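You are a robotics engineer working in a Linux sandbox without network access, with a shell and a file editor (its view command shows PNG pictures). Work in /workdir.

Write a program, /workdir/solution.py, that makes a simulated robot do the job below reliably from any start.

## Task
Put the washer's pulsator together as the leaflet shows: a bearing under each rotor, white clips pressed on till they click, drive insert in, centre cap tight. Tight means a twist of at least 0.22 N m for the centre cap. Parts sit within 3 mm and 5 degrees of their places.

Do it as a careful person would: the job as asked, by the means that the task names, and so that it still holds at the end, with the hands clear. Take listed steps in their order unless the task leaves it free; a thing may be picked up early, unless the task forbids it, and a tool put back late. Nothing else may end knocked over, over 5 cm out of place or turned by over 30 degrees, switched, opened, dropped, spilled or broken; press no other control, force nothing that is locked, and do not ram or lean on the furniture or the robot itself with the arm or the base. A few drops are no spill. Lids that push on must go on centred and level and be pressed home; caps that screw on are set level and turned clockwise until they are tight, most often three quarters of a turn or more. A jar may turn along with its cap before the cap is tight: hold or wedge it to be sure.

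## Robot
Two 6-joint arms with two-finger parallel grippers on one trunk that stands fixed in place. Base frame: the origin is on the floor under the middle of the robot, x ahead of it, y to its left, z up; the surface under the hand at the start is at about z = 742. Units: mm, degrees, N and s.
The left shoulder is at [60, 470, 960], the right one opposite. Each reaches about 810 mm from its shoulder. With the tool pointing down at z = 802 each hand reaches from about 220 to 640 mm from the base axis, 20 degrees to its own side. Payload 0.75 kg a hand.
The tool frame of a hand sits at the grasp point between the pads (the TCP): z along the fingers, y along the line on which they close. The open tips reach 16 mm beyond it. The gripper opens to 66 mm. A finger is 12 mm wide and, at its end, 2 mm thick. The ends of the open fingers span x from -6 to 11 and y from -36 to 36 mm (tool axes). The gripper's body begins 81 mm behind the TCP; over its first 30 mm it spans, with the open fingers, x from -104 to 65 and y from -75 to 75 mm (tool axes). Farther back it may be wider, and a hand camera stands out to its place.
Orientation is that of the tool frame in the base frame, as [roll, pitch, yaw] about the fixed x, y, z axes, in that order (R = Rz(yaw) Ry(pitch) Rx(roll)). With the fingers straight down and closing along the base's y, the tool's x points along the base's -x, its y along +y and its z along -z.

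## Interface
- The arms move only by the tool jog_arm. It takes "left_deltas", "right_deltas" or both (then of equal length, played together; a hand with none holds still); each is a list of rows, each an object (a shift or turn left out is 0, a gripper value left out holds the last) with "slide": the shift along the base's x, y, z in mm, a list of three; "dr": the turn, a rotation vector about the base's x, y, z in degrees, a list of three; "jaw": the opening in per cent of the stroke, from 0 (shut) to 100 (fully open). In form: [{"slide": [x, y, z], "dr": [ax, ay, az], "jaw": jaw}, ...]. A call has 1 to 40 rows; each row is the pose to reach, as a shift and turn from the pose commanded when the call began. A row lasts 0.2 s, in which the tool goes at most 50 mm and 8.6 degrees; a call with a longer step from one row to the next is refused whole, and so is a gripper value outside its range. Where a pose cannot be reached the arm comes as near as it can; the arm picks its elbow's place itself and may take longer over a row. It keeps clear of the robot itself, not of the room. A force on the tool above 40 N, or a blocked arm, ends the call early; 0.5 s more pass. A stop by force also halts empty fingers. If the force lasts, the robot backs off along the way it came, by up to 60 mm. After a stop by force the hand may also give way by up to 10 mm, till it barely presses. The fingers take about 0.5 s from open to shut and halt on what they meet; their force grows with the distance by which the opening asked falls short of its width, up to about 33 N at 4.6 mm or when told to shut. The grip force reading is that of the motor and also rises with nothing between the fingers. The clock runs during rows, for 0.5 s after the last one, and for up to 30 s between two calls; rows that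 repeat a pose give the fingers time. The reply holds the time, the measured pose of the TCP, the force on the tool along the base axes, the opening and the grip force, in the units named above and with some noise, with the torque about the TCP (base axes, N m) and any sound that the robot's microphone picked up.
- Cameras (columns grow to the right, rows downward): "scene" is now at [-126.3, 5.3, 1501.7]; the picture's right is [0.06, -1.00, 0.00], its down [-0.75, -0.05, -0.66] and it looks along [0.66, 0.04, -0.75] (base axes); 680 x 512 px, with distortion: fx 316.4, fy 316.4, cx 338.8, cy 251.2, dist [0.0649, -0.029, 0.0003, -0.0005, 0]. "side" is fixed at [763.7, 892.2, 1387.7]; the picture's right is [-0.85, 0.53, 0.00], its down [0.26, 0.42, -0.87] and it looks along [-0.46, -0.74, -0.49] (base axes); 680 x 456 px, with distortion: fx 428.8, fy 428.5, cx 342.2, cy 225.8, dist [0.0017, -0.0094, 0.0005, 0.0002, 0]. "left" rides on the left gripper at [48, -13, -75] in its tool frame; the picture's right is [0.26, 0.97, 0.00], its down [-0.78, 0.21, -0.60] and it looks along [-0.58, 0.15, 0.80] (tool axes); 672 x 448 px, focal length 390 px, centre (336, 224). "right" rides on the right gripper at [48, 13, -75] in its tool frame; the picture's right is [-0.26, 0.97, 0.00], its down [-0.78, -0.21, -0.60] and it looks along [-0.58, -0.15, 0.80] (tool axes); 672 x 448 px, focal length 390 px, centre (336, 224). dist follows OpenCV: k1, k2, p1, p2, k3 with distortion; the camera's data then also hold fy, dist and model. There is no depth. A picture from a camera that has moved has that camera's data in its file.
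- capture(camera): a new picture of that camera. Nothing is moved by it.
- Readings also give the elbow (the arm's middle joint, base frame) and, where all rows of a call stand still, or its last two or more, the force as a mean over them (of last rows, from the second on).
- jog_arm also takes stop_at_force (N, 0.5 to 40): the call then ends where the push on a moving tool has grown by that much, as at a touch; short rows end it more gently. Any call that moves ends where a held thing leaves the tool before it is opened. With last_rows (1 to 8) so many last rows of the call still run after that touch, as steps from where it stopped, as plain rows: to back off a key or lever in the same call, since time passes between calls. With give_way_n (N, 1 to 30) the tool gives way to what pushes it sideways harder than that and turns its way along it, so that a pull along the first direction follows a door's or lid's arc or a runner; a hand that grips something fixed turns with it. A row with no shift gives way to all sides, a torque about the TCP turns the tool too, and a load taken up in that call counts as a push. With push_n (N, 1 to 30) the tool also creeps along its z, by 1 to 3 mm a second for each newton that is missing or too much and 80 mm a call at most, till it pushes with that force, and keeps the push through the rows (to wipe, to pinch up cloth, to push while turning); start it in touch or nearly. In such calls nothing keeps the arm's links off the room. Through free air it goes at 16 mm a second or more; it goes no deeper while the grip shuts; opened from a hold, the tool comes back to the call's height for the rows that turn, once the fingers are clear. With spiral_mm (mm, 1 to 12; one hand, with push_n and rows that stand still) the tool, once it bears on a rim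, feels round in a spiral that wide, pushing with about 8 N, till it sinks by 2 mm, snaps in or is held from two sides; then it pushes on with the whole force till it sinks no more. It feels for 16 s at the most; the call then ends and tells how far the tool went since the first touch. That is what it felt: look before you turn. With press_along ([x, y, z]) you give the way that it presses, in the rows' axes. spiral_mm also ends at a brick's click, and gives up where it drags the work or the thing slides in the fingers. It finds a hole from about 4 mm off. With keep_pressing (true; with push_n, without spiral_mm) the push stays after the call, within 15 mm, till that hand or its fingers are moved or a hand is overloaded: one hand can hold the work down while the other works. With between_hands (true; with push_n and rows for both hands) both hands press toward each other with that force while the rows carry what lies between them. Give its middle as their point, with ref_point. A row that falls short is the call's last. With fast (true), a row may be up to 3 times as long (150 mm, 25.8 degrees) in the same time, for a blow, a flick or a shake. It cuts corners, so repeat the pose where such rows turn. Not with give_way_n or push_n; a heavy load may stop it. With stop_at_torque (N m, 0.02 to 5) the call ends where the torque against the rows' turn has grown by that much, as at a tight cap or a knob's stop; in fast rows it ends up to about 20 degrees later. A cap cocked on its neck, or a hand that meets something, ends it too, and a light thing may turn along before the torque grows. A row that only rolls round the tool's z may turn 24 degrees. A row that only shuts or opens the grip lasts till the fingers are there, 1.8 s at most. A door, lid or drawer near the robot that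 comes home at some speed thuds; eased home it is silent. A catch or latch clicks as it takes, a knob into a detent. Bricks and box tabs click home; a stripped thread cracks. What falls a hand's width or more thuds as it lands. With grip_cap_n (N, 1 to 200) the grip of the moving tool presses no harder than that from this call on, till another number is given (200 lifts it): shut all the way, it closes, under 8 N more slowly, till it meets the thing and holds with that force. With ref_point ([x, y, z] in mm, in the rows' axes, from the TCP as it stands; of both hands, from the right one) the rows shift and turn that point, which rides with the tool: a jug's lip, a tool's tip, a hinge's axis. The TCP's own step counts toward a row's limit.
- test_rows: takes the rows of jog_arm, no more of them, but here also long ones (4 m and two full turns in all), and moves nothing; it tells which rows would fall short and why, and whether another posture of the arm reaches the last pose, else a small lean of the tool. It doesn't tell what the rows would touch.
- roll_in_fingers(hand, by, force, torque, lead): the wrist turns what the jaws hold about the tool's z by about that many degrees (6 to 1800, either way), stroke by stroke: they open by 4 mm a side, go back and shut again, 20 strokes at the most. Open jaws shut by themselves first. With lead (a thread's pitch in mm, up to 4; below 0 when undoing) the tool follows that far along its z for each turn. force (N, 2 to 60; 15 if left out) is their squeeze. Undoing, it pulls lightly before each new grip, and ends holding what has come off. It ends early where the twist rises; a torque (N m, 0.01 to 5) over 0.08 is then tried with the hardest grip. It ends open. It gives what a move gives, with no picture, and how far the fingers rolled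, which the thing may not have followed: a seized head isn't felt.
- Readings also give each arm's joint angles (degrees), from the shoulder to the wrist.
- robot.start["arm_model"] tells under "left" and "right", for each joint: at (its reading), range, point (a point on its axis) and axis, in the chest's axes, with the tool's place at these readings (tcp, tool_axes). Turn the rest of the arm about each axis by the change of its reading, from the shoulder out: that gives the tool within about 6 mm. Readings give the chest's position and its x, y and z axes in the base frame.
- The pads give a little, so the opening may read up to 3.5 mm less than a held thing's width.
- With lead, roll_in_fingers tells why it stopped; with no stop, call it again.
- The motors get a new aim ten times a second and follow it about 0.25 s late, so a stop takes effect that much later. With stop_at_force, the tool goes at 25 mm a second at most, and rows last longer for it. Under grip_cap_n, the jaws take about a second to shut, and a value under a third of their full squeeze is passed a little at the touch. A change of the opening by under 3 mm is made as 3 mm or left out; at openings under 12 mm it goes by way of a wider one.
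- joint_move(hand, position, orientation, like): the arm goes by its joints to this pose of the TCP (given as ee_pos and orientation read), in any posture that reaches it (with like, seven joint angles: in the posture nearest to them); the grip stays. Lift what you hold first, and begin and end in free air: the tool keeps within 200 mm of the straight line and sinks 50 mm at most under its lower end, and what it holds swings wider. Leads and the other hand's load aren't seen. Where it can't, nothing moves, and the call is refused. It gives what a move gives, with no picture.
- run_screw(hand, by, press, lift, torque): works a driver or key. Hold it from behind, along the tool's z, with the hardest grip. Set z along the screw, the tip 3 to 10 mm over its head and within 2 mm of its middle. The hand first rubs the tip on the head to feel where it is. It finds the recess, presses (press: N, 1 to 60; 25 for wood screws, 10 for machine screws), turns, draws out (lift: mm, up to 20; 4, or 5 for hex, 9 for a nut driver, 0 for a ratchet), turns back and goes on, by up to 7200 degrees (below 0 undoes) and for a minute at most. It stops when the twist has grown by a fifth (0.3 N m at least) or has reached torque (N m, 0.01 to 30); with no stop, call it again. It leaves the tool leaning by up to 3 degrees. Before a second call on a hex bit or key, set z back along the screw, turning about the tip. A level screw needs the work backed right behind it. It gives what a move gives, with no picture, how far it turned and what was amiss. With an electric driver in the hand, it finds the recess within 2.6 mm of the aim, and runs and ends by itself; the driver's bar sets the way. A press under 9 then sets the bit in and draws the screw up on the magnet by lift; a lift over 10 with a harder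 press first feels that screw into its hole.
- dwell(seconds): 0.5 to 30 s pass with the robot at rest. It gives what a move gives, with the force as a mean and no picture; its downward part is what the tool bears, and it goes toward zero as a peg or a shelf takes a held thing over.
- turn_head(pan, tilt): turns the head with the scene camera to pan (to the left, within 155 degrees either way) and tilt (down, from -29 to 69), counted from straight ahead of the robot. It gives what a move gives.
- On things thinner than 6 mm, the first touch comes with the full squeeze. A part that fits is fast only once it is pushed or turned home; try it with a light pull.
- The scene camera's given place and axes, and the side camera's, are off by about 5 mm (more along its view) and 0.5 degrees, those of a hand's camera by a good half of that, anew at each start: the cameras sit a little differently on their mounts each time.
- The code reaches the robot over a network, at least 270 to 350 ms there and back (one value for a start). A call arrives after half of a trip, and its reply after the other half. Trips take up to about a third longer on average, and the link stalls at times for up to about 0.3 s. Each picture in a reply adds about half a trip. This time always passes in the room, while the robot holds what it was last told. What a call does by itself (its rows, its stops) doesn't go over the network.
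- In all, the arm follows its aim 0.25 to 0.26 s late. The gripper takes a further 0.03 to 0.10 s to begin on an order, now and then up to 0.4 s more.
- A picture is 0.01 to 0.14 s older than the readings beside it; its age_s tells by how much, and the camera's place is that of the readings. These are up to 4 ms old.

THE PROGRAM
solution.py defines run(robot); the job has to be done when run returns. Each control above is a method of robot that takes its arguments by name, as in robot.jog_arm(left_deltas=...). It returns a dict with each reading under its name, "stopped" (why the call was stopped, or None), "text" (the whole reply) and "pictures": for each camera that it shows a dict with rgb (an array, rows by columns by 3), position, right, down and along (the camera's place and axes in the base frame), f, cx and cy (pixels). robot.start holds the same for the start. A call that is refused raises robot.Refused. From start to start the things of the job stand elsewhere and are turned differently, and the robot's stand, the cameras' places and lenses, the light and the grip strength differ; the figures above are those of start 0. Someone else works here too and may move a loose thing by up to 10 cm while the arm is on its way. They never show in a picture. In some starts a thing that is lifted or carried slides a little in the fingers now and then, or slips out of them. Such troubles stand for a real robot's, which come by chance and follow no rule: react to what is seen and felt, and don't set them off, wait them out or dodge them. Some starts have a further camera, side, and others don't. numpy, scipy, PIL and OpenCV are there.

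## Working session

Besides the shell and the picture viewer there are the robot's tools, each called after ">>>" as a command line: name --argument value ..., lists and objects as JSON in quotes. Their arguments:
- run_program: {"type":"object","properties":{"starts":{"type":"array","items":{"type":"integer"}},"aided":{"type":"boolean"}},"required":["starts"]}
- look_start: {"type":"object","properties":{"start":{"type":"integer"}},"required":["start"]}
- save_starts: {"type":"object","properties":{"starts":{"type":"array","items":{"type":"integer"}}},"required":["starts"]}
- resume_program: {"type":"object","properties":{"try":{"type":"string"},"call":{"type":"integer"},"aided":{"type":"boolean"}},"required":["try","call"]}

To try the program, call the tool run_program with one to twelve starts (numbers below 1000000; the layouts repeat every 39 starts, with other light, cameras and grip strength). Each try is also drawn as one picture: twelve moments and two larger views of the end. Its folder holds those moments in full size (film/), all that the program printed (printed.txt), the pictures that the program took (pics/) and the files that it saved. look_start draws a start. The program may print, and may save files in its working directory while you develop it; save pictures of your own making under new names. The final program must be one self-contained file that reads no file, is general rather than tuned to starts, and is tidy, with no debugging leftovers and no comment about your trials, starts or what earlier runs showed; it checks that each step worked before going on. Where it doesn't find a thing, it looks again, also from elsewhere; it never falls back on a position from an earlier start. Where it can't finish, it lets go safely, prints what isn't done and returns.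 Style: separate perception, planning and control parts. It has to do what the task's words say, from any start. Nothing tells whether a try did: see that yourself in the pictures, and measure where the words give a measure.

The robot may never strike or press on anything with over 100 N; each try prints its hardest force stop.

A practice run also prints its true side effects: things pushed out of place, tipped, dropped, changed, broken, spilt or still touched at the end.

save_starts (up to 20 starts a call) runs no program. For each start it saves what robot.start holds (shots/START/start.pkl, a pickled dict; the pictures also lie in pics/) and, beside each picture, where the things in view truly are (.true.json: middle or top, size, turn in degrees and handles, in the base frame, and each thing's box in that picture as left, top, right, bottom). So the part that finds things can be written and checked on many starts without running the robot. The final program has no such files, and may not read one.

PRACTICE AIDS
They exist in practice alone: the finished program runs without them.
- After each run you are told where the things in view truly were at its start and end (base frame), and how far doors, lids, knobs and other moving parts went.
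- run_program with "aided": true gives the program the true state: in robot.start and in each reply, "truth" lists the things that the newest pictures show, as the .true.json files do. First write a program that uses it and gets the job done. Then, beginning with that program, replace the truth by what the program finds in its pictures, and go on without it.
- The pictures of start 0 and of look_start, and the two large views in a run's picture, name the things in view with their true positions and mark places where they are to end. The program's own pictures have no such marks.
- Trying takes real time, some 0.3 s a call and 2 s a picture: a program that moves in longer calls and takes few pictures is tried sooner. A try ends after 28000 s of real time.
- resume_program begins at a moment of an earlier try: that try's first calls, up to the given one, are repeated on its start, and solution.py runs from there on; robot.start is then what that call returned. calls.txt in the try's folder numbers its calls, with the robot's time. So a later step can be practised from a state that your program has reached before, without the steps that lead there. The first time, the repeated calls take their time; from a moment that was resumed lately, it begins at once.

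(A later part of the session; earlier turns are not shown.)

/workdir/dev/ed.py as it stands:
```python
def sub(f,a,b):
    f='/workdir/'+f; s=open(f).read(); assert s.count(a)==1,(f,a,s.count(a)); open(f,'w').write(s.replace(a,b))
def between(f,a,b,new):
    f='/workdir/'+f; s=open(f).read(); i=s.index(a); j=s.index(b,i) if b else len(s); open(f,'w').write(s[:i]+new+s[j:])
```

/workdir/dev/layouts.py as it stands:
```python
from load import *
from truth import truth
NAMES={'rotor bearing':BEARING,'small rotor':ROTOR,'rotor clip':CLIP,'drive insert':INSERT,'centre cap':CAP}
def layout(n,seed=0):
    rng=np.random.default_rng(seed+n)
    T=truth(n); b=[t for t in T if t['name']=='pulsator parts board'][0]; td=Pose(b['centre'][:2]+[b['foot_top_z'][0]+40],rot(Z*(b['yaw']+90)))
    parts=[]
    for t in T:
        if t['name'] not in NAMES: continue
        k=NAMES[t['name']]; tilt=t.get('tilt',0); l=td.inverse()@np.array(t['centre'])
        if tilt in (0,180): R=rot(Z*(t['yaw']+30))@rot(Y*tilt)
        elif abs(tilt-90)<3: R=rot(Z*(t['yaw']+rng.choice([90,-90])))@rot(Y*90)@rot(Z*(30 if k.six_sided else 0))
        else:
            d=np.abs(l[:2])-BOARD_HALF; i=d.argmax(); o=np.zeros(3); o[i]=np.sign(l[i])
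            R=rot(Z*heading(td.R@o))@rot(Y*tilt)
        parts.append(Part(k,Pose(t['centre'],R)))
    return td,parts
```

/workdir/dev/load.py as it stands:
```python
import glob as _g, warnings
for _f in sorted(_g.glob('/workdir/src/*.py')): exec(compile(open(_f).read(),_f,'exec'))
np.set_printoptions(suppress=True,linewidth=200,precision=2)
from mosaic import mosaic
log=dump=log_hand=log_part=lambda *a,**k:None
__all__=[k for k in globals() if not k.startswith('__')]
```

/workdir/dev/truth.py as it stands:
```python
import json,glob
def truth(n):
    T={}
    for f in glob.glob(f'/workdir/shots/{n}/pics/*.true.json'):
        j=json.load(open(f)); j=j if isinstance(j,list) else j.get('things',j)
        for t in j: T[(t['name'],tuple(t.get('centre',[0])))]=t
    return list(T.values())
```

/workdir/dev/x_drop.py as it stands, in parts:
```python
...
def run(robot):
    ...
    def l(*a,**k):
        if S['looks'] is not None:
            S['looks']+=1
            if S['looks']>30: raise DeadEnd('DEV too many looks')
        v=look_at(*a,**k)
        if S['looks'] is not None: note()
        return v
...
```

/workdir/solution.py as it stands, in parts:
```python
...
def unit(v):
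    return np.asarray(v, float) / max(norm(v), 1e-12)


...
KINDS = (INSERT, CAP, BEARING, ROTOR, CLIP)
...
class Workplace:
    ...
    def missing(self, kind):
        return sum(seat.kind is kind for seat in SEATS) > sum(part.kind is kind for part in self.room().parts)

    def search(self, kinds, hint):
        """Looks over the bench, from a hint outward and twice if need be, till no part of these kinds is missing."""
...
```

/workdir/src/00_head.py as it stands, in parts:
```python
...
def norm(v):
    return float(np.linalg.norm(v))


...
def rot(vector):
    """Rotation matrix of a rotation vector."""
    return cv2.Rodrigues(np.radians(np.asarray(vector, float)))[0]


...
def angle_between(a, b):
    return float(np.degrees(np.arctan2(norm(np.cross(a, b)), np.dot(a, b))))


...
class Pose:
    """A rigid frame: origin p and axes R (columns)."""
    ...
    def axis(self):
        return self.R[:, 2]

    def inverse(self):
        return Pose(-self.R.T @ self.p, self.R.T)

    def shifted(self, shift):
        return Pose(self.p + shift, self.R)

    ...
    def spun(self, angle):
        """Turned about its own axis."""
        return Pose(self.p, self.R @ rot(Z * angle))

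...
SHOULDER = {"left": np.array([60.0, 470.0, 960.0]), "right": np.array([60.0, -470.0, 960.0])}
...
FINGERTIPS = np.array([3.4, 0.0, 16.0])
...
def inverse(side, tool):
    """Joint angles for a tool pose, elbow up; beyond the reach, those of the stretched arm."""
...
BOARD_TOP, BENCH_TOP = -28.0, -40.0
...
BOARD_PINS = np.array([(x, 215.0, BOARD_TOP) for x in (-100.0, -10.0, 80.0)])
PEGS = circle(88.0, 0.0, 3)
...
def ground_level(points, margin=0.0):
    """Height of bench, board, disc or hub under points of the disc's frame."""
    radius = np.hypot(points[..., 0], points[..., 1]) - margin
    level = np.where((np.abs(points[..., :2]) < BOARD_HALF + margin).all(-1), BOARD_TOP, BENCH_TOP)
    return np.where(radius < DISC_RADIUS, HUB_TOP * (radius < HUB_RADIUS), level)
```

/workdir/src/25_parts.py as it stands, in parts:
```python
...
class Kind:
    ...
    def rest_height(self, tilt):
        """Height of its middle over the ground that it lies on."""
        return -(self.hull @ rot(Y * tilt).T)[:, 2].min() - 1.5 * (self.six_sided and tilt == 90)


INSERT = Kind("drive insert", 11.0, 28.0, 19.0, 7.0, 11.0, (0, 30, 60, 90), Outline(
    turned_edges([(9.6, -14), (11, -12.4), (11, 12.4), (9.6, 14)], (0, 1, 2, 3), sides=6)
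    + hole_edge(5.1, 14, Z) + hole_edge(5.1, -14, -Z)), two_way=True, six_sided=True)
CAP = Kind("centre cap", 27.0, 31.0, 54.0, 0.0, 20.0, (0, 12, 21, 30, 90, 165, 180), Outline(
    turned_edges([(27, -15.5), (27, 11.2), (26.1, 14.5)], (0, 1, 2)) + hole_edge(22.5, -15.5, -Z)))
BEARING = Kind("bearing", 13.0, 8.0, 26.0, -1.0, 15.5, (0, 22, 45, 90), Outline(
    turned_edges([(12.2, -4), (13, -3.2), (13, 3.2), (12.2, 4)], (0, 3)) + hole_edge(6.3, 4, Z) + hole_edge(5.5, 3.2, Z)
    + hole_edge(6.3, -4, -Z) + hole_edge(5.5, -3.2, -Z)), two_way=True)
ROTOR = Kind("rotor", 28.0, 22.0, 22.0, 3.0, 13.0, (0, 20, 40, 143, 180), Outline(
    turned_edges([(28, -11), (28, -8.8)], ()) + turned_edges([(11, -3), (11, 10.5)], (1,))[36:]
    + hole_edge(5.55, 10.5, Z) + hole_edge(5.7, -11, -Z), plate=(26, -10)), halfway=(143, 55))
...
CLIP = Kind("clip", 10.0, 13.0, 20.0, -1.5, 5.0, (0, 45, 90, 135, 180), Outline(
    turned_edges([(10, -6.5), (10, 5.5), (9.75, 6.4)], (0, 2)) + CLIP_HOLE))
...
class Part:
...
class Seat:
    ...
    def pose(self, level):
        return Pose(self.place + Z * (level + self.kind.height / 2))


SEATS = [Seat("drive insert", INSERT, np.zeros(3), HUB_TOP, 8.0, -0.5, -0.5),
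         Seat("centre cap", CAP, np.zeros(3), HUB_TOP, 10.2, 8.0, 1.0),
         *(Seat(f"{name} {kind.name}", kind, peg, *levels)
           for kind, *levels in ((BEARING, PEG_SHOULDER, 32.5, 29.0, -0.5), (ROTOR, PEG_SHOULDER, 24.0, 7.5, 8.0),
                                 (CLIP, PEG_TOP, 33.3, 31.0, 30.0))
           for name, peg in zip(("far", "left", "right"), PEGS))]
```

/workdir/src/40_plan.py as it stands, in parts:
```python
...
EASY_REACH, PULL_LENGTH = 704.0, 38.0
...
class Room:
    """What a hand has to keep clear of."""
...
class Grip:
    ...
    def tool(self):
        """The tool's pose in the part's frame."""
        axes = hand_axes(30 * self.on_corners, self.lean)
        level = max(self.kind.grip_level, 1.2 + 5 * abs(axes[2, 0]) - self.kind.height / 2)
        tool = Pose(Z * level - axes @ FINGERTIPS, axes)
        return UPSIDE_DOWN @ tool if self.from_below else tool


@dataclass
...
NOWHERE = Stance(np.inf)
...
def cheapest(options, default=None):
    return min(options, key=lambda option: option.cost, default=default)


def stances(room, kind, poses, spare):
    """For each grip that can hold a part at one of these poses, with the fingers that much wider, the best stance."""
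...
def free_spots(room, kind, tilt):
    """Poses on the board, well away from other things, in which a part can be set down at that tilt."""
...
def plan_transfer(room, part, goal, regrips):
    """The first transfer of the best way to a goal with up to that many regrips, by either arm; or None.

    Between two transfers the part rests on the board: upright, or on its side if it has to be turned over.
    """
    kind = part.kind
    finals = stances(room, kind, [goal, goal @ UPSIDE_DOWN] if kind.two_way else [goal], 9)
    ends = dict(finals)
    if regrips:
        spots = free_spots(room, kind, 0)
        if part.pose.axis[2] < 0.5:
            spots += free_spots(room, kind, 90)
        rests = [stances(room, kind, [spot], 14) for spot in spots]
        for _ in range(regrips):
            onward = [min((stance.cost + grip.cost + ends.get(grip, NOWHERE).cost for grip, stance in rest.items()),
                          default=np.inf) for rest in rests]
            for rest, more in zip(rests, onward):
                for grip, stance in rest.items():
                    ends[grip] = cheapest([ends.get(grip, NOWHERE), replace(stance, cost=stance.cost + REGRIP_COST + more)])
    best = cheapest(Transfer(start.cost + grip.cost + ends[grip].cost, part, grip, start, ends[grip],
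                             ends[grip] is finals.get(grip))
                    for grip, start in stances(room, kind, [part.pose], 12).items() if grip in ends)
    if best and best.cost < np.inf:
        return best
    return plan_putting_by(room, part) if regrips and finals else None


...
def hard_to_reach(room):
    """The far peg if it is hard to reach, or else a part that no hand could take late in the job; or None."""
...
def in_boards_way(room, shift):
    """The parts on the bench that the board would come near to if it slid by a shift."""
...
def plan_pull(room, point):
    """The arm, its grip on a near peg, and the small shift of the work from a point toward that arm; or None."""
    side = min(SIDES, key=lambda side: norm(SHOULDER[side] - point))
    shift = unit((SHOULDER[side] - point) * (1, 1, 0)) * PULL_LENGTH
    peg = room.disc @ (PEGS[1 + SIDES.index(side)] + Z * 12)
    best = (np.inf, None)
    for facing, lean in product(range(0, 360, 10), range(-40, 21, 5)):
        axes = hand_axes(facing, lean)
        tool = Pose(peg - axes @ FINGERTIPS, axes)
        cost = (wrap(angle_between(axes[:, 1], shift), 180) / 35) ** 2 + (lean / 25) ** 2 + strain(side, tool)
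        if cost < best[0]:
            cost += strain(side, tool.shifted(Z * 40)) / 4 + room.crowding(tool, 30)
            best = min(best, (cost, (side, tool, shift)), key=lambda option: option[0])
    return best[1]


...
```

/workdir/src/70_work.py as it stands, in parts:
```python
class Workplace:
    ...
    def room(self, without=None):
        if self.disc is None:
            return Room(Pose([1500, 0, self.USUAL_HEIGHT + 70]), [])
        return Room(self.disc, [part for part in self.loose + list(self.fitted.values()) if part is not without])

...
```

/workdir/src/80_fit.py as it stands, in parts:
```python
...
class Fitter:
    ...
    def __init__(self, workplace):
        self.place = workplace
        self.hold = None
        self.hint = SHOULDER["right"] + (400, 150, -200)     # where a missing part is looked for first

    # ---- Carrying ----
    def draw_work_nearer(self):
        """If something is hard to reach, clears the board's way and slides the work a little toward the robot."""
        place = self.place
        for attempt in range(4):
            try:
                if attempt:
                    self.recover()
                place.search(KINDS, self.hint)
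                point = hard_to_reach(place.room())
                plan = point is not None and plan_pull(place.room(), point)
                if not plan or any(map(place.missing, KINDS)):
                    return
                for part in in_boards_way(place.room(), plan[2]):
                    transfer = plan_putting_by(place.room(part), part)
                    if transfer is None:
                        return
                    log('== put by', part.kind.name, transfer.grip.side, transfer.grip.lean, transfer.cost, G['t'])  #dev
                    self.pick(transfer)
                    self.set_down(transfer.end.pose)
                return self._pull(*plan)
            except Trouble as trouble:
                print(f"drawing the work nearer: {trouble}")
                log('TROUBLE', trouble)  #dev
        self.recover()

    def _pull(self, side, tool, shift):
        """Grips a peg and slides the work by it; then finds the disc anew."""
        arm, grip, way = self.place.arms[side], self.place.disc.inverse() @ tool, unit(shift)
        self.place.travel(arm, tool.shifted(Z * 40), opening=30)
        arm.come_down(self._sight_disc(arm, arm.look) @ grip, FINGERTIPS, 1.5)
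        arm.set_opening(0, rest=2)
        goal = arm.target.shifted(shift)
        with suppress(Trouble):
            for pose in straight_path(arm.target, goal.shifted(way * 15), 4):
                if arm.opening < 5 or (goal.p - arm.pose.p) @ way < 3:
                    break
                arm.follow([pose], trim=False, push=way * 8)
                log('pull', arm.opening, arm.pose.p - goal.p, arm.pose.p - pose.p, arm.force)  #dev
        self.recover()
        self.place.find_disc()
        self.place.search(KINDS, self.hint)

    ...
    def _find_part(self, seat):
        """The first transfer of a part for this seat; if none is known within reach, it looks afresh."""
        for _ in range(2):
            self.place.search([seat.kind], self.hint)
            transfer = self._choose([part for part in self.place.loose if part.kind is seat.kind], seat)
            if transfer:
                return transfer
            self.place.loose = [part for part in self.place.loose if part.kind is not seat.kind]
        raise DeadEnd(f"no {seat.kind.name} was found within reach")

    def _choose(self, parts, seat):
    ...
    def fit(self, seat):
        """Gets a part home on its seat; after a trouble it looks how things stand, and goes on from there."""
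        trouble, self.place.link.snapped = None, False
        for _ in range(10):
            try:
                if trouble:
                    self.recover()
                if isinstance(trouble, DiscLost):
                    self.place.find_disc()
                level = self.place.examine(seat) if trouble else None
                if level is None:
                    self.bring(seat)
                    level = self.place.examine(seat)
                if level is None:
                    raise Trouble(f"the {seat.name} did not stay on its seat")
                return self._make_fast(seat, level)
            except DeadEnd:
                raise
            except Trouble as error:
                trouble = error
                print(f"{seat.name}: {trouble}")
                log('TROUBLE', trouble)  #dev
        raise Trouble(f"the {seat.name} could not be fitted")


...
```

```bash
cd /workdir/dev && export OMP_NUM_THREADS=1 OPENBLAS_NUM_THREADS=1; python3 - <<'E'
from ed import *
sub('src/40_plan.py','''        tool = Pose(Z * level - axes @ FINGERTIPS, axes)
''','''        tool = Pose(Z * level - axes @ FINGERTIPS, axes)
        if self.from_below and self.kind is ROTOR:      # by the rim of its thin plate
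            tool = Pose(Z * 10 - axes @ (FINGERTIPS - Z * 6), axes)
''')
sub('src/40_plan.py','''        spots = free_spots(room, kind, 0)
        if part.pose.axis[2] < 0.5:
            spots += free_spots(room, kind, 90)
        rests = [stances(room, kind, [spot], 14) for spot in spots]
''','''        tilts = (0, *kind.halfway) if part.pose.axis[2] < 0.5 else (0,)
        rests = [stances(room, kind, [spot], 14) for tilt in tilts for spot in free_spots(room, kind, tilt)]
''')
sub('src/40_plan.py','upright, or on its side if it has to be turned over.','upright, or tilted if it has to be turned over.')
E
cat > t_flip.py <<'E'
from layouts import *
import sys,time,multiprocessing as mp
def one(i):
    rng=np.random.default_rng(i); td,parts=layout(int(rng.integers(39))); t0=time.time()
    seat=SEATS[5+i%3]; fitted=[Part(s.kind,td@s.pose(s.home)) for s in SEATS[:5+i%3]]; parts=[p for p in parts if p.kind is CLIP]+[p for p in parts if p.kind is ROTOR][:2-i%3]
    tilt=(143,143,180)[i//3%3]
    while 1:
        l=np.array([rng.uniform(-130,130),rng.uniform(130,380),BOARD_TOP+ROTOR.rest_height(tilt)])
        if norm(l[:2])>175 and np.linalg.norm(BOARD_PINS-l,axis=1).min()>42 and all(norm(td@l-p.pose.p)>60 for p in parts): break
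    p=Part(ROTOR,td@Pose(l,rot(Z*rng.uniform(0,360))@rot(Y*tilt))); s=''
    for step in range(5):
        tr=plan_transfer(Room(td,parts+fitted),p,td@seat.pose(seat.resting),3)
        if tr is None: s+='FAIL'; break
        t=round(angle_between(tr.end.pose.axis,Z)); s+=f"{tr.grip.side[0].upper()}{tr.grip.lean}{'b'*tr.grip.from_below}:{tr.cost:.0f}"+('' if tr.final else f'>{t}>')
        if tr.final: break
        p.pose=tr.end.pose if t>70 else Pose(tr.end.pose.p*(1,1,0)+Z*(td.p[2]+BOARD_TOP+11))
    return f'{l[:2].round()} {tilt} {s} {time.time()-t0:.0f}s'
with mp.Pool(2) as pool: print('\n'.join(pool.map(one,range(18),1)))
E
python3 t_flip.py
```

```text
[-126.  333.] 143 L-85b:15>55>L-50:3 46s
[117. 166.] 143 L-10b:17>143>L-90b:11>55>L-10:0 78s
[-52. 334.] 143 L-85b:12>55>L-30:0 31s
[-68. 330.] 143 L70b:13>55>L-35:1 38s
[  3. 374.] 143 L-85b:12>55>L-10:0 42s
[ 80. 259.] 143 L-85b:12>55>L-10:0 41s
[-33. 377.] 180 L-10b:19>143>L-90b:13>55>L-45:1 58s
[103. 324.] 180 L-10b:17>143>L-90b:11>55>L-10:0 68s
[127. 210.] 180 L-10b:17>143>L-90b:11>55>L-10:0 78s
[ 72. 309.] 143 L70b:18>55>L-30:0 17s
[-76. 337.] 143 L-85b:12>55>L-10:0 47s
[ -0. 280.] 143 L-85b:12>55>L-10:0 42s
[116. 177.] 143 L70b:14>55>L-40:1 29s
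[ 92. 333.] 143 L-90b:11>55>L-10:0 31s
[-36. 306.] 143 L70b:12>55>L-10:0 41s
[-118.  273.] 180 L-10b:18>143>L-85b:12>55>L-20:0 59s
[-39. 285.] 180 L-10b:17>143>L-90b:11>55>L-10:0 66s
[-88. 269.] 180 L-10b:17>143>L-90b:11>55>L-10:0 77s
```

```bash
cd /workdir/dev && export OMP_NUM_THREADS=1 OPENBLAS_NUM_THREADS=1; cat > t_land.py <<'E'
from layouts import *
import collections,multiprocessing as mp
def one(i):
    rng=np.random.default_rng(i); n=int(rng.integers(39)); td,parts=layout(n); j=int(rng.integers(11)); seat=SEATS[j]; k=seat.kind
    if n in(3,8,15,19): return None
    fitted=[Part(s.kind,td@s.pose(s.home)) for s in SEATS[:j]]
    tilt=rng.choice({INSERT:[0,90,90],CAP:[0],BEARING:[0],ROTOR:[0],CLIP:[0,0,90,180]}[k]); room=Room(td,fitted)
    for _ in range(999):
        l=np.array([rng.uniform(-150,150),rng.uniform(-200,200),0]); l[2]=ground_level(l); g=l[2]; l[2]+=k.rest_height(tilt)
        q=room.to_disc@room.points; q=q[(q[:,2]>g+1)&(q[:,2]<g+45)]
        if g<=0 and np.linalg.norm((q-l)[:,:2],axis=1).min()>k.radius+1+5*(tilt==90) and all(norm((td@l-p.pose.p)[:2])>p.kind.radius for p in fitted) and not 140-k.radius<norm(l[:2])<140: break
    ps=td@Pose(l,rot(Z*rng.uniform(0,360))@rot(Y*tilt)).spun(30)
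    return k.name,int(tilt),l[:2].round(),round(min(norm((ps.p-s)[:2]) for s in SHOULDER.values())),[round(min(99,cheapest(stances(room,k,[ps],sp).values(),NOWHERE).cost)) for sp in (12,5)]
with mp.Pool(2) as pool: R=[r for r in pool.map(one,range(500),5) if r]
print(len(R),'none',sum(r[4][0]==99 for r in R),'none narrow',sum(r[4][1]==99 for r in R),'costly',sum(10<r[4][0]<99 for r in R))
for r in sorted((r for r in R if r[4][0]==99),key=lambda r:r[:2]): print(*r)
E
python3 t_land.py
```

```text
451 none 21 none narrow 17 costly 2
bearing 0 [128. -90.] 692 [99, 99]
bearing 0 [ 67. -71.] 666 [99, 99]
bearing 0 [145.  81.] 726 [99, 99]
bearing 0 [143.  83.] 663 [99, 7]
bearing 0 [125. -11.] 734 [99, 99]
centre cap 0 [ 130. -113.] 683 [99, 4]
centre cap 0 [ 141. -101.] 697 [99, 99]
clip 0 [144.  58.] 659 [99, 99]
clip 0 [147. -47.] 702 [99, 99]
clip 0 [147. -36.] 743 [99, 99]
clip 0 [ 104. -114.] 701 [99, 99]
clip 0 [137. -72.] 751 [99, 99]
clip 90 [ 3. 84.] 489 [99, 0]
clip 90 [ 71. 140.] 534 [99, 3]
clip 180 [126.  94.] 705 [99, 99]
clip 180 [149.  23.] 738 [99, 99]
drive insert 90 [ 138. -182.] 713 [99, 99]
drive insert 90 [117. -12.] 696 [99, 5]
drive insert 90 [146.  90.] 707 [99, 99]
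drive insert 90 [120.  -3.] 645 [99, 99]
rotor 0 [ 139. -157.] 777 [99, 99]
```

```bash
cd /workdir/dev && export OMP_NUM_THREADS=1 OPENBLAS_NUM_THREADS=1; cat > t_dir.py <<'E'
from layouts import *
import multiprocessing as mp
def one(n):
    td,parts=layout(n); room=Room(td,parts)
    if hard_to_reach(room) is None: return ''
    s=f'{n}(L{n%39}) disc {td.p[:2]}\n'
    for a in (None,120,140,160,180,200,220,240):
        shift=np.zeros(3) if a is None else rot(Z*a)@X*38; disc=td.shifted(shift)
        ps=[p if (room.to_disc@p.pose@p.kind.hull)[:,2].min()<BOARD_TOP-5 else Part(p.kind,p.pose.shifted(shift)) for p in parts]
        way=in_boards_way(room,shift) if a else []
        fitted=[Part(x.kind,disc@x.pose(x.home)) for x in SEATS]
        c=[(p.kind.name[-6:],*(td.inverse()@p.pose.p)[:2].round().astype(int).tolist(),round(min(99,cheapest(stances(Room(disc,fitted+[o for o in ps if o is not p]),p.kind,[p.pose],12).values(),NOWHERE).cost))) for p in ps if p not in way]
        s+=f"  {a}: {min(norm((disc@PEGS[0]-x)[:2]) for x in SHOULDER.values()):.0f} w{len(way)} {[x for x in c if x[3]>10] or ''}"
    return s+'\n'
with mp.Pool(2) as pool: print(''.join(pool.map(one,list(range(39))+list(range(117,156))+[164],1)))
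E
python3 t_dir.py
```

```text
3(L3) disc [524.   5.]
  None: 723 w0 [('clip', 184, 149, 99)]  120: 687 w1 [('clip', 184, 149, 26)]  140: 685 w1   160: 687 w1   180: 694 w1   200: 692 w1   220: 689 w1   240: 691 w1 [('clip', 184, 149, 99)]
8(L8) disc [456. 326.]
  None: 478 w0 [('clip', 116, -321, 99)]  120: 454 w0   140: 445 w1   160: 441 w1   180: 441 w1   200: 446 w1   220: 456 w1 [('clip', 79, -325, 99)]  240: 468 w1 [('clip', 82, -338, 99)]
15(L15) disc [539. -20.]
  None: 719 w0   120: 718 w2   140: 712 w2   160: 699 w2   180: 689 w2   200: 683 w2   220: 681 w2   240: 684 w2 
120(L3) disc [524.   5.]
  None: 723 w0 [('clip', 184, 149, 99)]  120: 687 w1 [('clip', 184, 149, 99)]  140: 685 w1 [('clip', 184, 149, 28)]  160: 687 w1   180: 694 w1   200: 692 w1   220: 689 w1 [('clip', 184, 149, 26)]  240: 691 w1 [('clip', 184, 149, 99)]
125(L8) disc [463. -22.]
  None: 653 w0 [('clip', 171, -30, 99)]  120: 662 w3 [('insert', 182, -186, 99)]  140: 649 w3   160: 636 w3   180: 625 w3   200: 618 w3   220: 615 w3   240: 618 w3 [('clip', 171, -30, 99)]
132(L15) disc [539. -20.]
  None: 719 w0   120: 718 w2   140: 712 w2   160: 699 w2   180: 689 w2   200: 683 w2   220: 681 w2   240: 684 w2 
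141(L24) disc [609.  60.]
  None: 753 w0   120: 720 w2   140: 715 w2   160: 716 w2   180: 721 w2   200: 731 w2   220: 742 w2   240: 756 w2 
164(L8) disc [456. 326.]
  None: 478 w0 [('clip', 116, -321, 99)]  120: 454 w2   140: 445 w2   160: 441 w2   180: 441 w2   200: 446 w2   220: 456 w2 [('clip', 79, -325, 99)]  240: 468 w2 [('clip', 82, -338, 99)]
```

```bash
cd /workdir/dev && export OMP_NUM_THREADS=1 OPENBLAS_NUM_THREADS=1; python3 - <<'E'
from ed import *
sub('src/40_plan.py','''    """The arm, its grip on a near peg, and the small shift of the work from a point toward that arm; or None."""''','''    """The arm, its grip on a near peg, and a small shift of the work that brings a point nearer; or None."""''')
sub('src/40_plan.py','shift = unit((SHOULDER[side] - point) * (1, 1, 0)) * PULL_LENGTH','shift = unit(unit((SHOULDER[side] - point) * (1, 1, 0)) - X) * PULL_LENGTH')
sub('src/80_fit.py','''        self.hold = None
        self.hint = SHOULDER''','''        self.hold = None
        self.pulled = False
        self.hint = SHOULDER''')
sub('src/80_fit.py',"slides the work a little toward the robot.\"\"\"","slides the work a little toward the robot, once.\"\"\"")
sub('src/80_fit.py','if not plan or any(map(place.missing, KINDS)):','if self.pulled or not plan or any(map(place.missing, KINDS)):')
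sub('src/80_fit.py','        goal = arm.target.shifted(shift)\n','        goal, self.pulled = arm.target.shifted(shift), True\n')
sub('src/80_fit.py','''        for _ in range(2):
            self.place.search([seat.kind], self.hint)
''','''        for first_look in (True, False):
            self.place.search([seat.kind], self.hint)
''')
sub('src/80_fit.py','''                return transfer
            self.place.loose =''','''                return transfer
            if first_look and not self.place.missing(seat.kind):
                self.draw_work_nearer()
            self.place.loose =''')
sub('dev/x_drop.py',"S['looks']>30","S['looks']>45")
E
(python3 t_plan.py 3 120 15 0 2 & python3 t_plan.py 125 141 132 17 23; wait) | cut -c1-230; cd .. && sh dev/build.sh dev/x_drop.py && sed -i 's/^                print(f"{seat.name}: {trouble}")$/                pass/' solution.py
```

```text
125 BY rotor 18 BY rotor 18 BY clip 18 PULL38/0/3 R-50c:5 R-10:0/r0x185 L-40:1/r16 L-10:0/l0 L-25:0/r0 L-40:1 L-10:0 L-25:0 R-20:0/r16 L-5:0/l0 R-30:3/r0 11s
141 BY drive insert 18 BY clip 18 PULL38/15/16 R-50:3 R-50:3/l35x110 L-45:1/l48 L-10:0/l8 L-35:0/r32 L-45:1 L-10:0 L-35:0 L-40:3/l40 R-10:7>0>L-25:1/l8 R-30:1/r32 13s
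132 BY rotor 19 BY clip 18 PULL38/5/9 R-30:0 R-20:0/r25x125 L-50:3/r40 L-10:0/l8 L-40:1/r0 R-35:1 L-10:0 L-40:1 R-35:1/r40 R-25:1/l8 R-5:0/r0 8s
17 R-25:0 R-20:0/r25x130 L-45:1/r32 L-10:0/l8 L-40:1/r0 L-45:1 L-10:0 L-35:1 R-35:1/r32 R-25:1/l8 R-5:0/r0 10s
3 BY clip 20 PULL38/10/0 R-30:0 R-25:0/l25x125 L-35:1/l40 L-10:0/l0 L-30:0/r8 L-35:1 L-10:0 L-30:0 R-40:2/l40 L45:11/l0 R40b:13>90>R-55:2/r8 44s
23 R-35:0 R-35:0/l35x120 L-40:1/l40 L-10:0/l0 L-30:0/r16 L-40:1 L-10:0 L-40:1 R-10:8>0>L-35:2/l40 R-40:2/l0 R-20:0/r16 19s
120 BY clip 20 PULL38/10/0 R-30:0 R-25:0/l25x125 L-35:1/l40 L-10:0/l0 L-30:0/r8 L-35:1 L-10:0 L-30:0 R-40:3/l40 L45:12/l0 R40b:13>90>R-55:2/r8 45s
15 BY rotor 19 BY clip 18 PULL38/5/9 R-30:0 R-20:0/r25x125 L-50:3/r40 L-15:0/l8 L-40:1/r0 R-35:1 L-10:0 L-40:1 R-35:1/r40 R-30:1/l16 R-5:0/r0 9s
0 R-50bc:5 R-15:0/r20x135 L-40:1/r32 L-10:0/l0 L-25:0/r0 L-35:1 L-15:0 L-55:4 R-25:1/r32 R-55:3/l0 R-40b:14>90>R-55:2/r0 25s
2 R-15:0 R-20:0/r10x165 L-45:2/r24 L-10:0/l8 L-40:1/r0 L-50:2 L-10:0 L-40:1 R-25:1/r24 R-20:2/l8 R40b:13>90>R-55:2/r0 25s
2051 solution.py
```

>>> run_program --starts '[120,243,244,247,250,251,252,254,255,256,257,259]' --aided true

```text
start 120: the program ran to its end; ended at 4277 s after 1693 calls; force stops 1, the hardest at 41 N; side effects: rotor bearing on the floor; picture: runs/039_start120/film.png
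truly, at the start (base frame, mm): rotor bearing middle [430.0, 222.0, 767.0], turned -91.0 degrees; small rotor middle [397.0, 425.0, 770.0], turned 179.0 degrees; rotor bearing middle [520.0, 220.0, 767.0], turned -91.0 degrees; small rotor middle [568.0, 311.0, 770.0], turned -27.0 degrees; rotor bearing middle [610.0, 218.0, 767.0], turned -91.0 degrees; small rotor middle [587.0, 414.0, 770.0], turned 9.0 degrees; drive insert middle [600.0, -308.0, 773.0], turned -93.0 degrees; rotor clip middle [365.0, -296.0, 765.0], turned -118.0 degrees; rotor clip middle [324.0, -354.0, 753.0], turned -42.0 degrees; rotor clip middle [711.0, 151.0, 753.0], turned 23.0 degrees; centre cap middle [564.0, -380.0, 774.0], turned 164.0 degrees; pulsator disc middle [524.0, 5.0, 792.0], turned -91.0 degrees; pulsator parts board middle [524.0, 5.0, 760.0], turned -91.0 degrees
truly, at the end (base frame, mm): rotor bearing middle [1128.0, 1068.0, 20.0], turned -179.0 degrees; small rotor middle [581.0, 10.0, 804.0], turned -104.0 degrees; rotor bearing middle [449.0, 85.0, 789.0], turned -101.0 degrees; small rotor middle [450.0, -68.0, 796.0], turned 3.0 degrees; rotor bearing middle [582.0, 10.0, 789.0], turned 25.0 degrees; small rotor middle [449.0, 85.0, 804.0], turned 41.0 degrees; drive insert middle [494.0, 9.0, 799.0], turned 91.0 degrees; rotor clip middle [582.0, 10.0, 822.0], turned -15.0 degrees; rotor clip middle [449.0, 85.0, 822.0], turned -75.0 degrees; rotor clip middle [711.0, 151.0, 753.0], turned 23.0 degrees; centre cap middle [494.0, 9.0, 802.0], turned -24.0 degrees
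drawing the work nearer: the clip is no longer where it was

start 243: the program ran to its end; ended at 3019 s after 1284 calls; force stops 0; side effects: none; picture: runs/039_start243/film.png
truly, at the start (base frame, mm): rotor bearing middle [437.0, 235.0, 768.0], turned -100.0 degrees; small rotor middle [505.0, 378.0, 771.0], turned 100.0 degrees; rotor bearing middle [526.0, 220.0, 768.0], turned -100.0 degrees; small rotor middle [374.0, 310.0, 766.0], turned -107.0 degrees; rotor bearing middle [614.0, 205.0, 768.0], turned -100.0 degrees; small rotor middle [671.0, 378.0, 771.0], turned 135.0 degrees; drive insert middle [347.0, -354.0, 774.0], turned 99.0 degrees; rotor clip middle [311.0, -273.0, 766.0], turned -10.0 degrees; rotor clip middle [613.0, -209.0, 766.0], turned 88.0 degrees; rotor clip middle [258.0, -350.0, 754.0], turned 55.0 degrees; centre cap middle [506.0, -290.0, 775.0], turned 142.0 degrees; pulsator disc middle [499.0, 6.0, 793.0], turned -100.0 degrees; pulsator parts board middle [499.0, 6.0, 761.0], turned -100.0 degrees; door middle [386.0, 1165.0, 1007.0], turned to 0.0 degrees (shut 0.0, open 100.0)
truly, at the end (base frame, mm): small rotor middle [585.0, -11.0, 805.0], turned 109.0 degrees; small rotor middle [471.0, 90.0, 805.0], turned -26.0 degrees; small rotor middle [440.0, -59.0, 805.0], turned 4.0 degrees; drive insert middle [498.0, 7.0, 800.0], turned 78.0 degrees; rotor clip middle [440.0, -59.0, 823.0], turned 44.0 degrees; rotor clip middle [585.0, -11.0, 823.0], turned 62.0 degrees; rotor clip middle [471.0, 90.0, 823.0], turned -75.0 degrees; centre cap middle [498.0, 7.0, 803.0], turned 15.0 degrees
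truly, parts that move: door turns from 0 (shut) to 100 (open) degrees: 0 at the start, 0 to 0 on the way, 0 at the end

start 244: the program ran to its end; ended at 3048 s after 1356 calls; force stops 0; side effects: none; picture: runs/039_start244/film.png
truly, at the start (base frame, mm): rotor bearing middle [428.0, 298.0, 770.0], turned -93.0 degrees; small rotor middle [368.0, 402.0, 771.0], turned 85.0 degrees; rotor bearing middle [518.0, 293.0, 770.0], turned -93.0 degrees; small rotor middle [457.0, 509.0, 771.0], turned -89.0 degrees; rotor bearing middle [608.0, 288.0, 770.0], turned -93.0 degrees; small rotor middle [645.0, 460.0, 773.0], turned -12.0 degrees; drive insert middle [434.0, -178.0, 776.0], turned 117.0 degrees; rotor clip middle [323.0, 85.0, 756.0], turned -29.0 degrees; rotor clip middle [348.0, -124.0, 768.0], turned 11.0 degrees; rotor clip middle [346.0, -181.0, 768.0], turned -75.0 degrees; centre cap middle [438.0, -323.0, 777.0], turned 99.0 degrees; pulsator disc middle [516.0, 78.0, 795.0], turned -93.0 degrees; pulsator parts board middle [516.0, 78.0, 763.0], turned -93.0 degrees
truly, at the end (base frame, mm): small rotor middle [478.0, 158.0, 807.0], turned 57.0 degrees; small rotor middle [604.0, 74.0, 807.0], turned 132.0 degrees; small rotor middle [468.0, 6.0, 807.0], turned -16.0 degrees; drive insert middle [517.0, 79.0, 802.0], turned -154.0 degrees; rotor clip middle [604.0, 74.0, 825.0], turned 180.0 degrees; rotor clip middle [477.0, 158.0, 825.0], turned 61.0 degrees; rotor clip middle [468.0, 6.0, 825.0], turned -112.0 degrees; centre cap middle [517.0, 79.0, 805.0], turned 172.0 degrees

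start 247: the program ran to its end; ended at 3528 s after 1285 calls; force stops 0; side effects: none; picture: runs/039_start247/film.png
truly, at the start (base frame, mm): rotor bearing middle [326.0, 241.0, 757.0], turned -75.0 degrees; small rotor middle [246.0, 393.0, 760.0], turned 15.0 degrees; rotor bearing middle [413.0, 264.0, 757.0], turned -75.0 degrees; small rotor middle [337.0, 462.0, 758.0], turned 67.0 degrees; rotor bearing middle [500.0, 287.0, 757.0], turned -75.0 degrees; small rotor middle [338.0, 362.0, 760.0], turned 179.0 degrees; drive insert middle [469.0, -349.0, 763.0], turned 117.0 degrees; rotor clip middle [558.0, -340.0, 755.0], turned 109.0 degrees; rotor clip middle [515.0, -250.0, 755.0], turned -172.0 degrees; rotor clip middle [370.0, -154.0, 755.0], turned -112.0 degrees; centre cap middle [670.0, -131.0, 764.0], turned 28.0 degrees; pulsator disc middle [478.0, 59.0, 782.0], turned -75.0 degrees; pulsator parts board middle [478.0, 59.0, 750.0], turned -75.0 degrees
truly, at the end (base frame, mm):

start 250: the program ran to its end; ended at 4227 s after 1670 calls; force stops 0; side effects: none; picture: runs/039_start250/film.png
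truly, at the start (base frame, mm): rotor bearing middle [404.0, 271.0, 767.0], turned -100.0 degrees; small rotor middle [409.0, 466.0, 770.0], turned -99.0 degrees; rotor bearing middle [493.0, 255.0, 767.0], turned -100.0 degrees; small rotor middle [439.0, 330.0, 770.0], turned 65.0 degrees; rotor bearing middle [582.0, 239.0, 767.0], turned -100.0 degrees; small rotor middle [653.0, 334.0, 770.0], turned 101.0 degrees; drive insert middle [461.0, -290.0, 773.0], turned 40.0 degrees; rotor clip middle [404.0, -191.0, 766.0], turned 139.0 degrees; rotor clip middle [302.0, -307.0, 766.0], turned -178.0 degrees; rotor clip middle [357.0, -115.0, 766.0], turned -112.0 degrees; centre cap middle [527.0, -263.0, 775.0], turned 3.0 degrees; pulsator disc middle [465.0, 41.0, 793.0], turned -100.0 degrees; pulsator parts board middle [465.0, 41.0, 760.0], turned -100.0 degrees
truly, at the end (base frame, mm): rotor bearing middle [525.0, 41.0, 790.0], turned -95.0 degrees; small rotor middle [525.0, 41.0, 805.0], turned 169.0 degrees; rotor bearing middle [426.0, 199.0, 772.0], turned 4.0 degrees; small rotor middle [401.0, 130.0, 796.0], turned 17.0 degrees; rotor bearing middle [386.0, -23.0, 789.0], turned -10.0 degrees; small rotor middle [498.0, 44.0, 813.0], turned 100.0 degrees; rotor clip middle [386.0, -22.0, 822.0], turned -142.0 degrees; rotor clip middle [401.0, 129.0, 822.0], turned -126.0 degrees; rotor clip middle [525.0, 40.0, 822.0], turned -87.0 degrees; centre cap middle [437.0, 49.0, 803.0], turned 173.0 degrees

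start 251: the program ran to its end; ended at 4672 s after 2112 calls; force stops 5, the hardest at 45 N; side effects: none; picture: runs/039_start251/film.png
truly, at the start (base frame, mm): rotor bearing middle [400.0, 194.0, 760.0], turned -92.0 degrees; small rotor middle [617.0, 281.0, 763.0], turned -4.0 degrees; rotor bearing middle [490.0, 190.0, 760.0], turned -92.0 degrees; small rotor middle [318.0, 231.0, 758.0], turned -117.0 degrees; rotor bearing middle [580.0, 187.0, 760.0], turned -92.0 degrees; small rotor middle [534.0, 250.0, 763.0], turned -86.0 degrees; drive insert middle [338.0, -291.0, 766.0], turned -14.0 degrees; rotor clip middle [317.0, -140.0, 752.0], turned 153.0 degrees; rotor clip middle [413.0, -333.0, 759.0], turned -179.0 degrees; rotor clip middle [404.0, -435.0, 759.0], turned 112.0 degrees; centre cap middle [611.0, -341.0, 768.0], turned -173.0 degrees; pulsator disc middle [492.0, -25.0, 785.0], turned -92.0 degrees; pulsator parts board middle [492.0, -25.0, 753.0], turned -92.0 degrees
truly, at the end (base frame, mm): small rotor middle [445.0, -99.0, 797.0], turned 32.0 degrees; small rotor middle [453.0, 53.0, 797.0], turned -33.0 degrees; small rotor middle [580.0, -29.0, 797.0], turned -61.0 degrees; drive insert middle [470.0, 14.0, 788.0], turned -157.0 degrees; rotor clip middle [444.0, -99.0, 815.0], turned 78.0 degrees; rotor clip middle [580.0, -30.0, 815.0], turned 72.0 degrees; rotor clip middle [452.0, 53.0, 815.0], turned 177.0 degrees; centre cap middle [492.0, -25.0, 795.0], turned -79.0 degrees

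start 252: the program ran to its end; ended at 7347 s after 2305 calls; force stops 0; side effects: none; picture: runs/039_start252/film.png
truly, at the start (base frame, mm): rotor bearing middle [438.0, 297.0, 754.0], turned -100.0 degrees; small rotor middle [369.0, 339.0, 753.0], turned -57.0 degrees; rotor bearing middle [526.0, 282.0, 754.0], turned -100.0 degrees; small rotor middle [668.0, 472.0, 755.0], turned -147.0 degrees; rotor bearing middle [615.0, 266.0, 754.0], turned -100.0 degrees; small rotor middle [497.0, 371.0, 757.0], turned 153.0 degrees; drive insert middle [413.0, -382.0, 744.0], turned -8.0 degrees; rotor clip middle [658.0, -138.0, 741.0], turned 35.0 degrees; rotor clip middle [387.0, -111.0, 753.0], turned 3.0 degrees; rotor clip middle [318.0, -101.0, 753.0], turned -11.0 degrees; centre cap middle [533.0, -220.0, 762.0], turned 42.0 degrees; pulsator disc middle [500.0, 68.0, 780.0], turned -100.0 degrees; pulsator parts board middle [500.0, 68.0, 747.0], turned -100.0 degrees
truly, at the end (base frame, mm): rotor bearing middle [587.0, 52.0, 776.0], turned -36.0 degrees; small rotor middle [443.0, 0.0, 791.0], turned -5.0 degrees; rotor bearing middle [470.0, 150.0, 776.0], turned -144.0 degrees; small rotor middle [471.0, 150.0, 791.0], turned 31.0 degrees; rotor bearing middle [443.0, 1.0, 776.0], turned 169.0 degrees; small rotor middle [587.0, 52.0, 791.0], turned 67.0 degrees; drive insert middle [500.0, 68.0, 786.0], turned -39.0 degrees; rotor clip middle [658.0, -138.0, 741.0], turned 35.0 degrees; rotor clip middle [388.0, -113.0, 753.0], turned 2.0 degrees; rotor clip middle [587.0, 52.0, 810.0], turned 89.0 degrees; centre cap middle [448.0, -84.0, 773.0], turned 151.0 degrees

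start 254: the program ran to its end; ended at 3057 s after 1370 calls; force stops 0; side effects: none; picture: runs/039_start254/film.png
truly, at the start (base frame, mm): rotor bearing middle [372.0, 141.0, 751.0], turned -94.0 degrees; small rotor middle [428.0, 332.0, 754.0], turned 58.0 degrees; rotor bearing middle [461.0, 135.0, 751.0], turned -94.0 degrees; small rotor middle [298.0, 257.0, 749.0], turned 164.0 degrees; rotor bearing middle [551.0, 128.0, 751.0], turned -94.0 degrees; small rotor middle [293.0, 161.0, 749.0], turned 178.0 degrees; drive insert middle [484.0, -427.0, 757.0], turned -147.0 degrees; rotor clip middle [524.0, -293.0, 750.0], turned -8.0 degrees; rotor clip middle [530.0, -352.0, 750.0], turned 158.0 degrees; rotor clip middle [545.0, -441.0, 750.0], turned -36.0 degrees; centre cap middle [442.0, -290.0, 759.0], turned -97.0 degrees; pulsator disc middle [457.0, -80.0, 776.0], turned -94.0 degrees; pulsator parts board middle [457.0, -80.0, 744.0], turned -94.0 degrees
truly, at the end (base frame, mm): rotor bearing middle [545.0, -87.0, 773.0], turned -134.0 degrees; small rotor middle [545.0, -87.0, 788.0], turned 140.0 degrees; rotor bearing middle [418.0, -2.0, 773.0], turned -170.0 degrees; small rotor middle [419.0, -2.0, 788.0], turned -79.0 degrees; rotor bearing middle [408.0, -154.0, 773.0], turned -45.0 degrees; small rotor middle [409.0, -154.0, 788.0], turned 55.0 degrees; drive insert middle [457.0, -81.0, 783.0], turned -94.0 degrees; rotor clip middle [545.0, -87.0, 806.0], turned -44.0 degrees; rotor clip middle [408.0, -154.0, 806.0], turned 55.0 degrees; rotor clip middle [418.0, -2.0, 806.0], turned -111.0 degrees; centre cap middle [457.0, -81.0, 786.0], turned -24.0 degrees

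start 255: the program ran to its end; ended at 2612 s after 1166 calls; force stops 0; side effects: none; picture: runs/039_start255/film.png
truly, at the start (base frame, mm): rotor bearing middle [451.0, 363.0, 766.0], turned -102.0 degrees; small rotor middle [449.0, 571.0, 769.0], turned 162.0 degrees; rotor bearing middle [540.0, 344.0, 766.0], turned -102.0 degrees; small rotor middle [693.0, 381.0, 769.0], turned 167.0 degrees; rotor bearing middle [628.0, 326.0, 766.0], turned -102.0 degrees; small rotor middle [726.0, 505.0, 769.0], turned -119.0 degrees; drive insert middle [549.0, -147.0, 772.0], turned -79.0 degrees; rotor clip middle [276.0, -7.0, 753.0], turned -173.0 degrees; rotor clip middle [360.0, -109.0, 765.0], turned -107.0 degrees; rotor clip middle [615.0, -109.0, 765.0], turned 13.0 degrees; centre cap middle [401.0, -242.0, 774.0], turned -68.0 degrees; pulsator disc middle [506.0, 132.0, 791.0], turned -102.0 degrees; pulsator parts board middle [506.0, 132.0, 759.0], turned -102.0 degrees
truly, at the end (base frame, mm): rotor bearing middle [592.0, 113.0, 788.0], turned 47.0 degrees; small rotor middle [479.0, 215.0, 803.0], turned -41.0 degrees; rotor bearing middle [479.0, 215.0, 788.0], turned 111.0 degrees; small rotor middle [592.0, 113.0, 803.0], turned -176.0 degrees; rotor bearing middle [447.0, 66.0, 788.0], turned -159.0 degrees; small rotor middle [447.0, 67.0, 803.0], turned -150.0 degrees; drive insert middle [506.0, 132.0, 798.0], turned -163.0 degrees; rotor clip middle [592.0, 113.0, 821.0], turned -130.0 degrees; rotor clip middle [447.0, 66.0, 821.0], turned 78.0 degrees; rotor clip middle [479.0, 215.0, 821.0], turned 135.0 degrees; centre cap middle [506.0, 132.0, 801.0], turned -154.0 degrees

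start 256: the program ran to its end; ended at 3084 s after 1450 calls; force stops 0; side effects: none; picture: runs/039_start256/film.png
truly, at the start (base frame, mm): rotor bearing middle [390.0, 366.0, 761.0], turned -90.0 degrees; small rotor middle [346.0, 509.0, 764.0], turned -109.0 degrees; rotor bearing middle [480.0, 366.0, 761.0], turned -90.0 degrees; small rotor middle [466.0, 563.0, 764.0], turned -83.0 degrees; rotor bearing middle [570.0, 366.0, 761.0], turned -90.0 degrees; small rotor middle [606.0, 549.0, 764.0], turned 84.0 degrees; drive insert middle [403.0, -243.0, 767.0], turned -115.0 degrees; rotor clip middle [649.0, -126.0, 759.0], turned -177.0 degrees; rotor clip middle [301.0, -236.0, 747.0], turned -130.0 degrees; rotor clip middle [306.0, -157.0, 747.0], turned -144.0 degrees; centre cap middle [410.0, -129.0, 768.0], turned 66.0 degrees; pulsator disc middle [490.0, 151.0, 786.0], turned -90.0 degrees; pulsator parts board middle [490.0, 151.0, 754.0], turned -90.0 degrees
truly, at the end (base frame, mm): rotor bearing middle [445.0, 227.0, 783.0], turned 79.0 degrees; small rotor middle [578.0, 152.0, 798.0], turned 131.0 degrees; rotor bearing middle [447.0, 75.0, 783.0], turned 87.0 degrees; small rotor middle [445.0, 227.0, 798.0], turned 22.0 degrees; rotor bearing middle [578.0, 152.0, 783.0], turned -29.0 degrees; small rotor middle [447.0, 75.0, 798.0], turned -160.0 degrees; drive insert middle [490.0, 151.0, 793.0], turned 90.0 degrees; rotor clip middle [445.0, 227.0, 816.0], turned 166.0 degrees; rotor clip middle [447.0, 75.0, 816.0], turned 71.0 degrees; rotor clip middle [578.0, 152.0, 816.0], turned -48.0 degrees; centre cap middle [490.0, 151.0, 796.0], turned -99.0 degrees

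start 257: the program ran to its end; ended at 3104 s after 1392 calls; force stops 1, the hardest at 45 N; side effects: none; picture: runs/039_start257/film.png
truly, at the start (base frame, mm): rotor bearing middle [356.0, 288.0, 763.0], turned -87.0 degrees; small rotor middle [320.0, 435.0, 766.0], turned 13.0 degrees; rotor bearing middle [446.0, 293.0, 763.0], turned -87.0 degrees; small rotor middle [414.0, 448.0, 766.0], turned -27.0 degrees; rotor bearing middle [536.0, 297.0, 763.0], turned -87.0 degrees; small rotor middle [624.0, 415.0, 762.0], turned 17.0 degrees; drive insert middle [547.0, -169.0, 769.0], turned -178.0 degrees; rotor clip middle [442.0, -294.0, 761.0], turned 138.0 degrees; rotor clip middle [629.0, -222.0, 761.0], turned -19.0 degrees; rotor clip middle [525.0, -89.0, 761.0], turned 170.0 degrees; centre cap middle [307.0, -188.0, 766.0], turned 87.0 degrees; pulsator disc middle [467.0, 78.0, 788.0], turned -87.0 degrees; pulsator parts board middle [467.0, 78.0, 756.0], turned -87.0 degrees; pulsator leaflet middle [798.0, 85.0, 875.0], turned -79.0 degrees
truly, at the end (base frame, mm): small rotor middle [555.0, 81.0, 800.0], turned -25.0 degrees; small rotor middle [421.0, 154.0, 800.0], turned -42.0 degrees; small rotor middle [425.0, 2.0, 800.0], turned 80.0 degrees; rotor clip middle [554.0, 81.0, 818.0], turned 75.0 degrees; rotor clip middle [424.0, 1.0, 818.0], turned -1.0 degrees; rotor clip middle [420.0, 154.0, 818.0], turned 4.0 degrees; centre cap middle [466.0, 79.0, 798.0], turned 135.0 degrees

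start 259: the program ran to its end; ended at 3099 s after 1269 calls; force stops 0; side effects: none; picture: runs/039_start259/film.png
truly, at the start (base frame, mm): rotor bearing middle [400.0, 344.0, 760.0], turned -83.0 degrees; small rotor middle [659.0, 516.0, 758.0], turned -67.0 degrees; rotor bearing middle [489.0, 356.0, 760.0], turned -83.0 degrees; small rotor middle [470.0, 435.0, 763.0], turned 44.0 degrees; rotor bearing middle [578.0, 367.0, 760.0], turned -83.0 degrees; small rotor middle [651.0, 368.0, 763.0], turned -105.0 degrees; drive insert middle [423.0, -145.0, 766.0], turned -87.0 degrees; rotor clip middle [582.0, -182.0, 758.0], turned 46.0 degrees; rotor clip middle [447.0, -49.0, 758.0], turned -79.0 degrees; rotor clip middle [344.0, 47.0, 746.0], turned -132.0 degrees; centre cap middle [684.0, -222.0, 767.0], turned 43.0 degrees; pulsator disc middle [526.0, 144.0, 785.0], turned -83.0 degrees; pulsator parts board middle [526.0, 144.0, 753.0], turned -83.0 degrees
truly, at the end (base frame, mm): small rotor middle [475.0, 215.0, 797.0], turned 146.0 degrees; small rotor middle [490.0, 63.0, 789.0], turned 39.0 degrees; rotor bearing middle [541.0, 181.0, 788.0], turned -87.0 degrees; small rotor middle [614.0, 152.0, 797.0], turned 113.0 degrees; rotor clip middle [475.0, 215.0, 815.0], turned -113.0 degrees; rotor clip middle [490.0, 63.0, 815.0], turned 125.0 degrees; rotor clip middle [614.0, 153.0, 815.0], turned 156.0 degrees; centre cap middle [526.0, 144.0, 795.0], turned 135.0 degrees
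```

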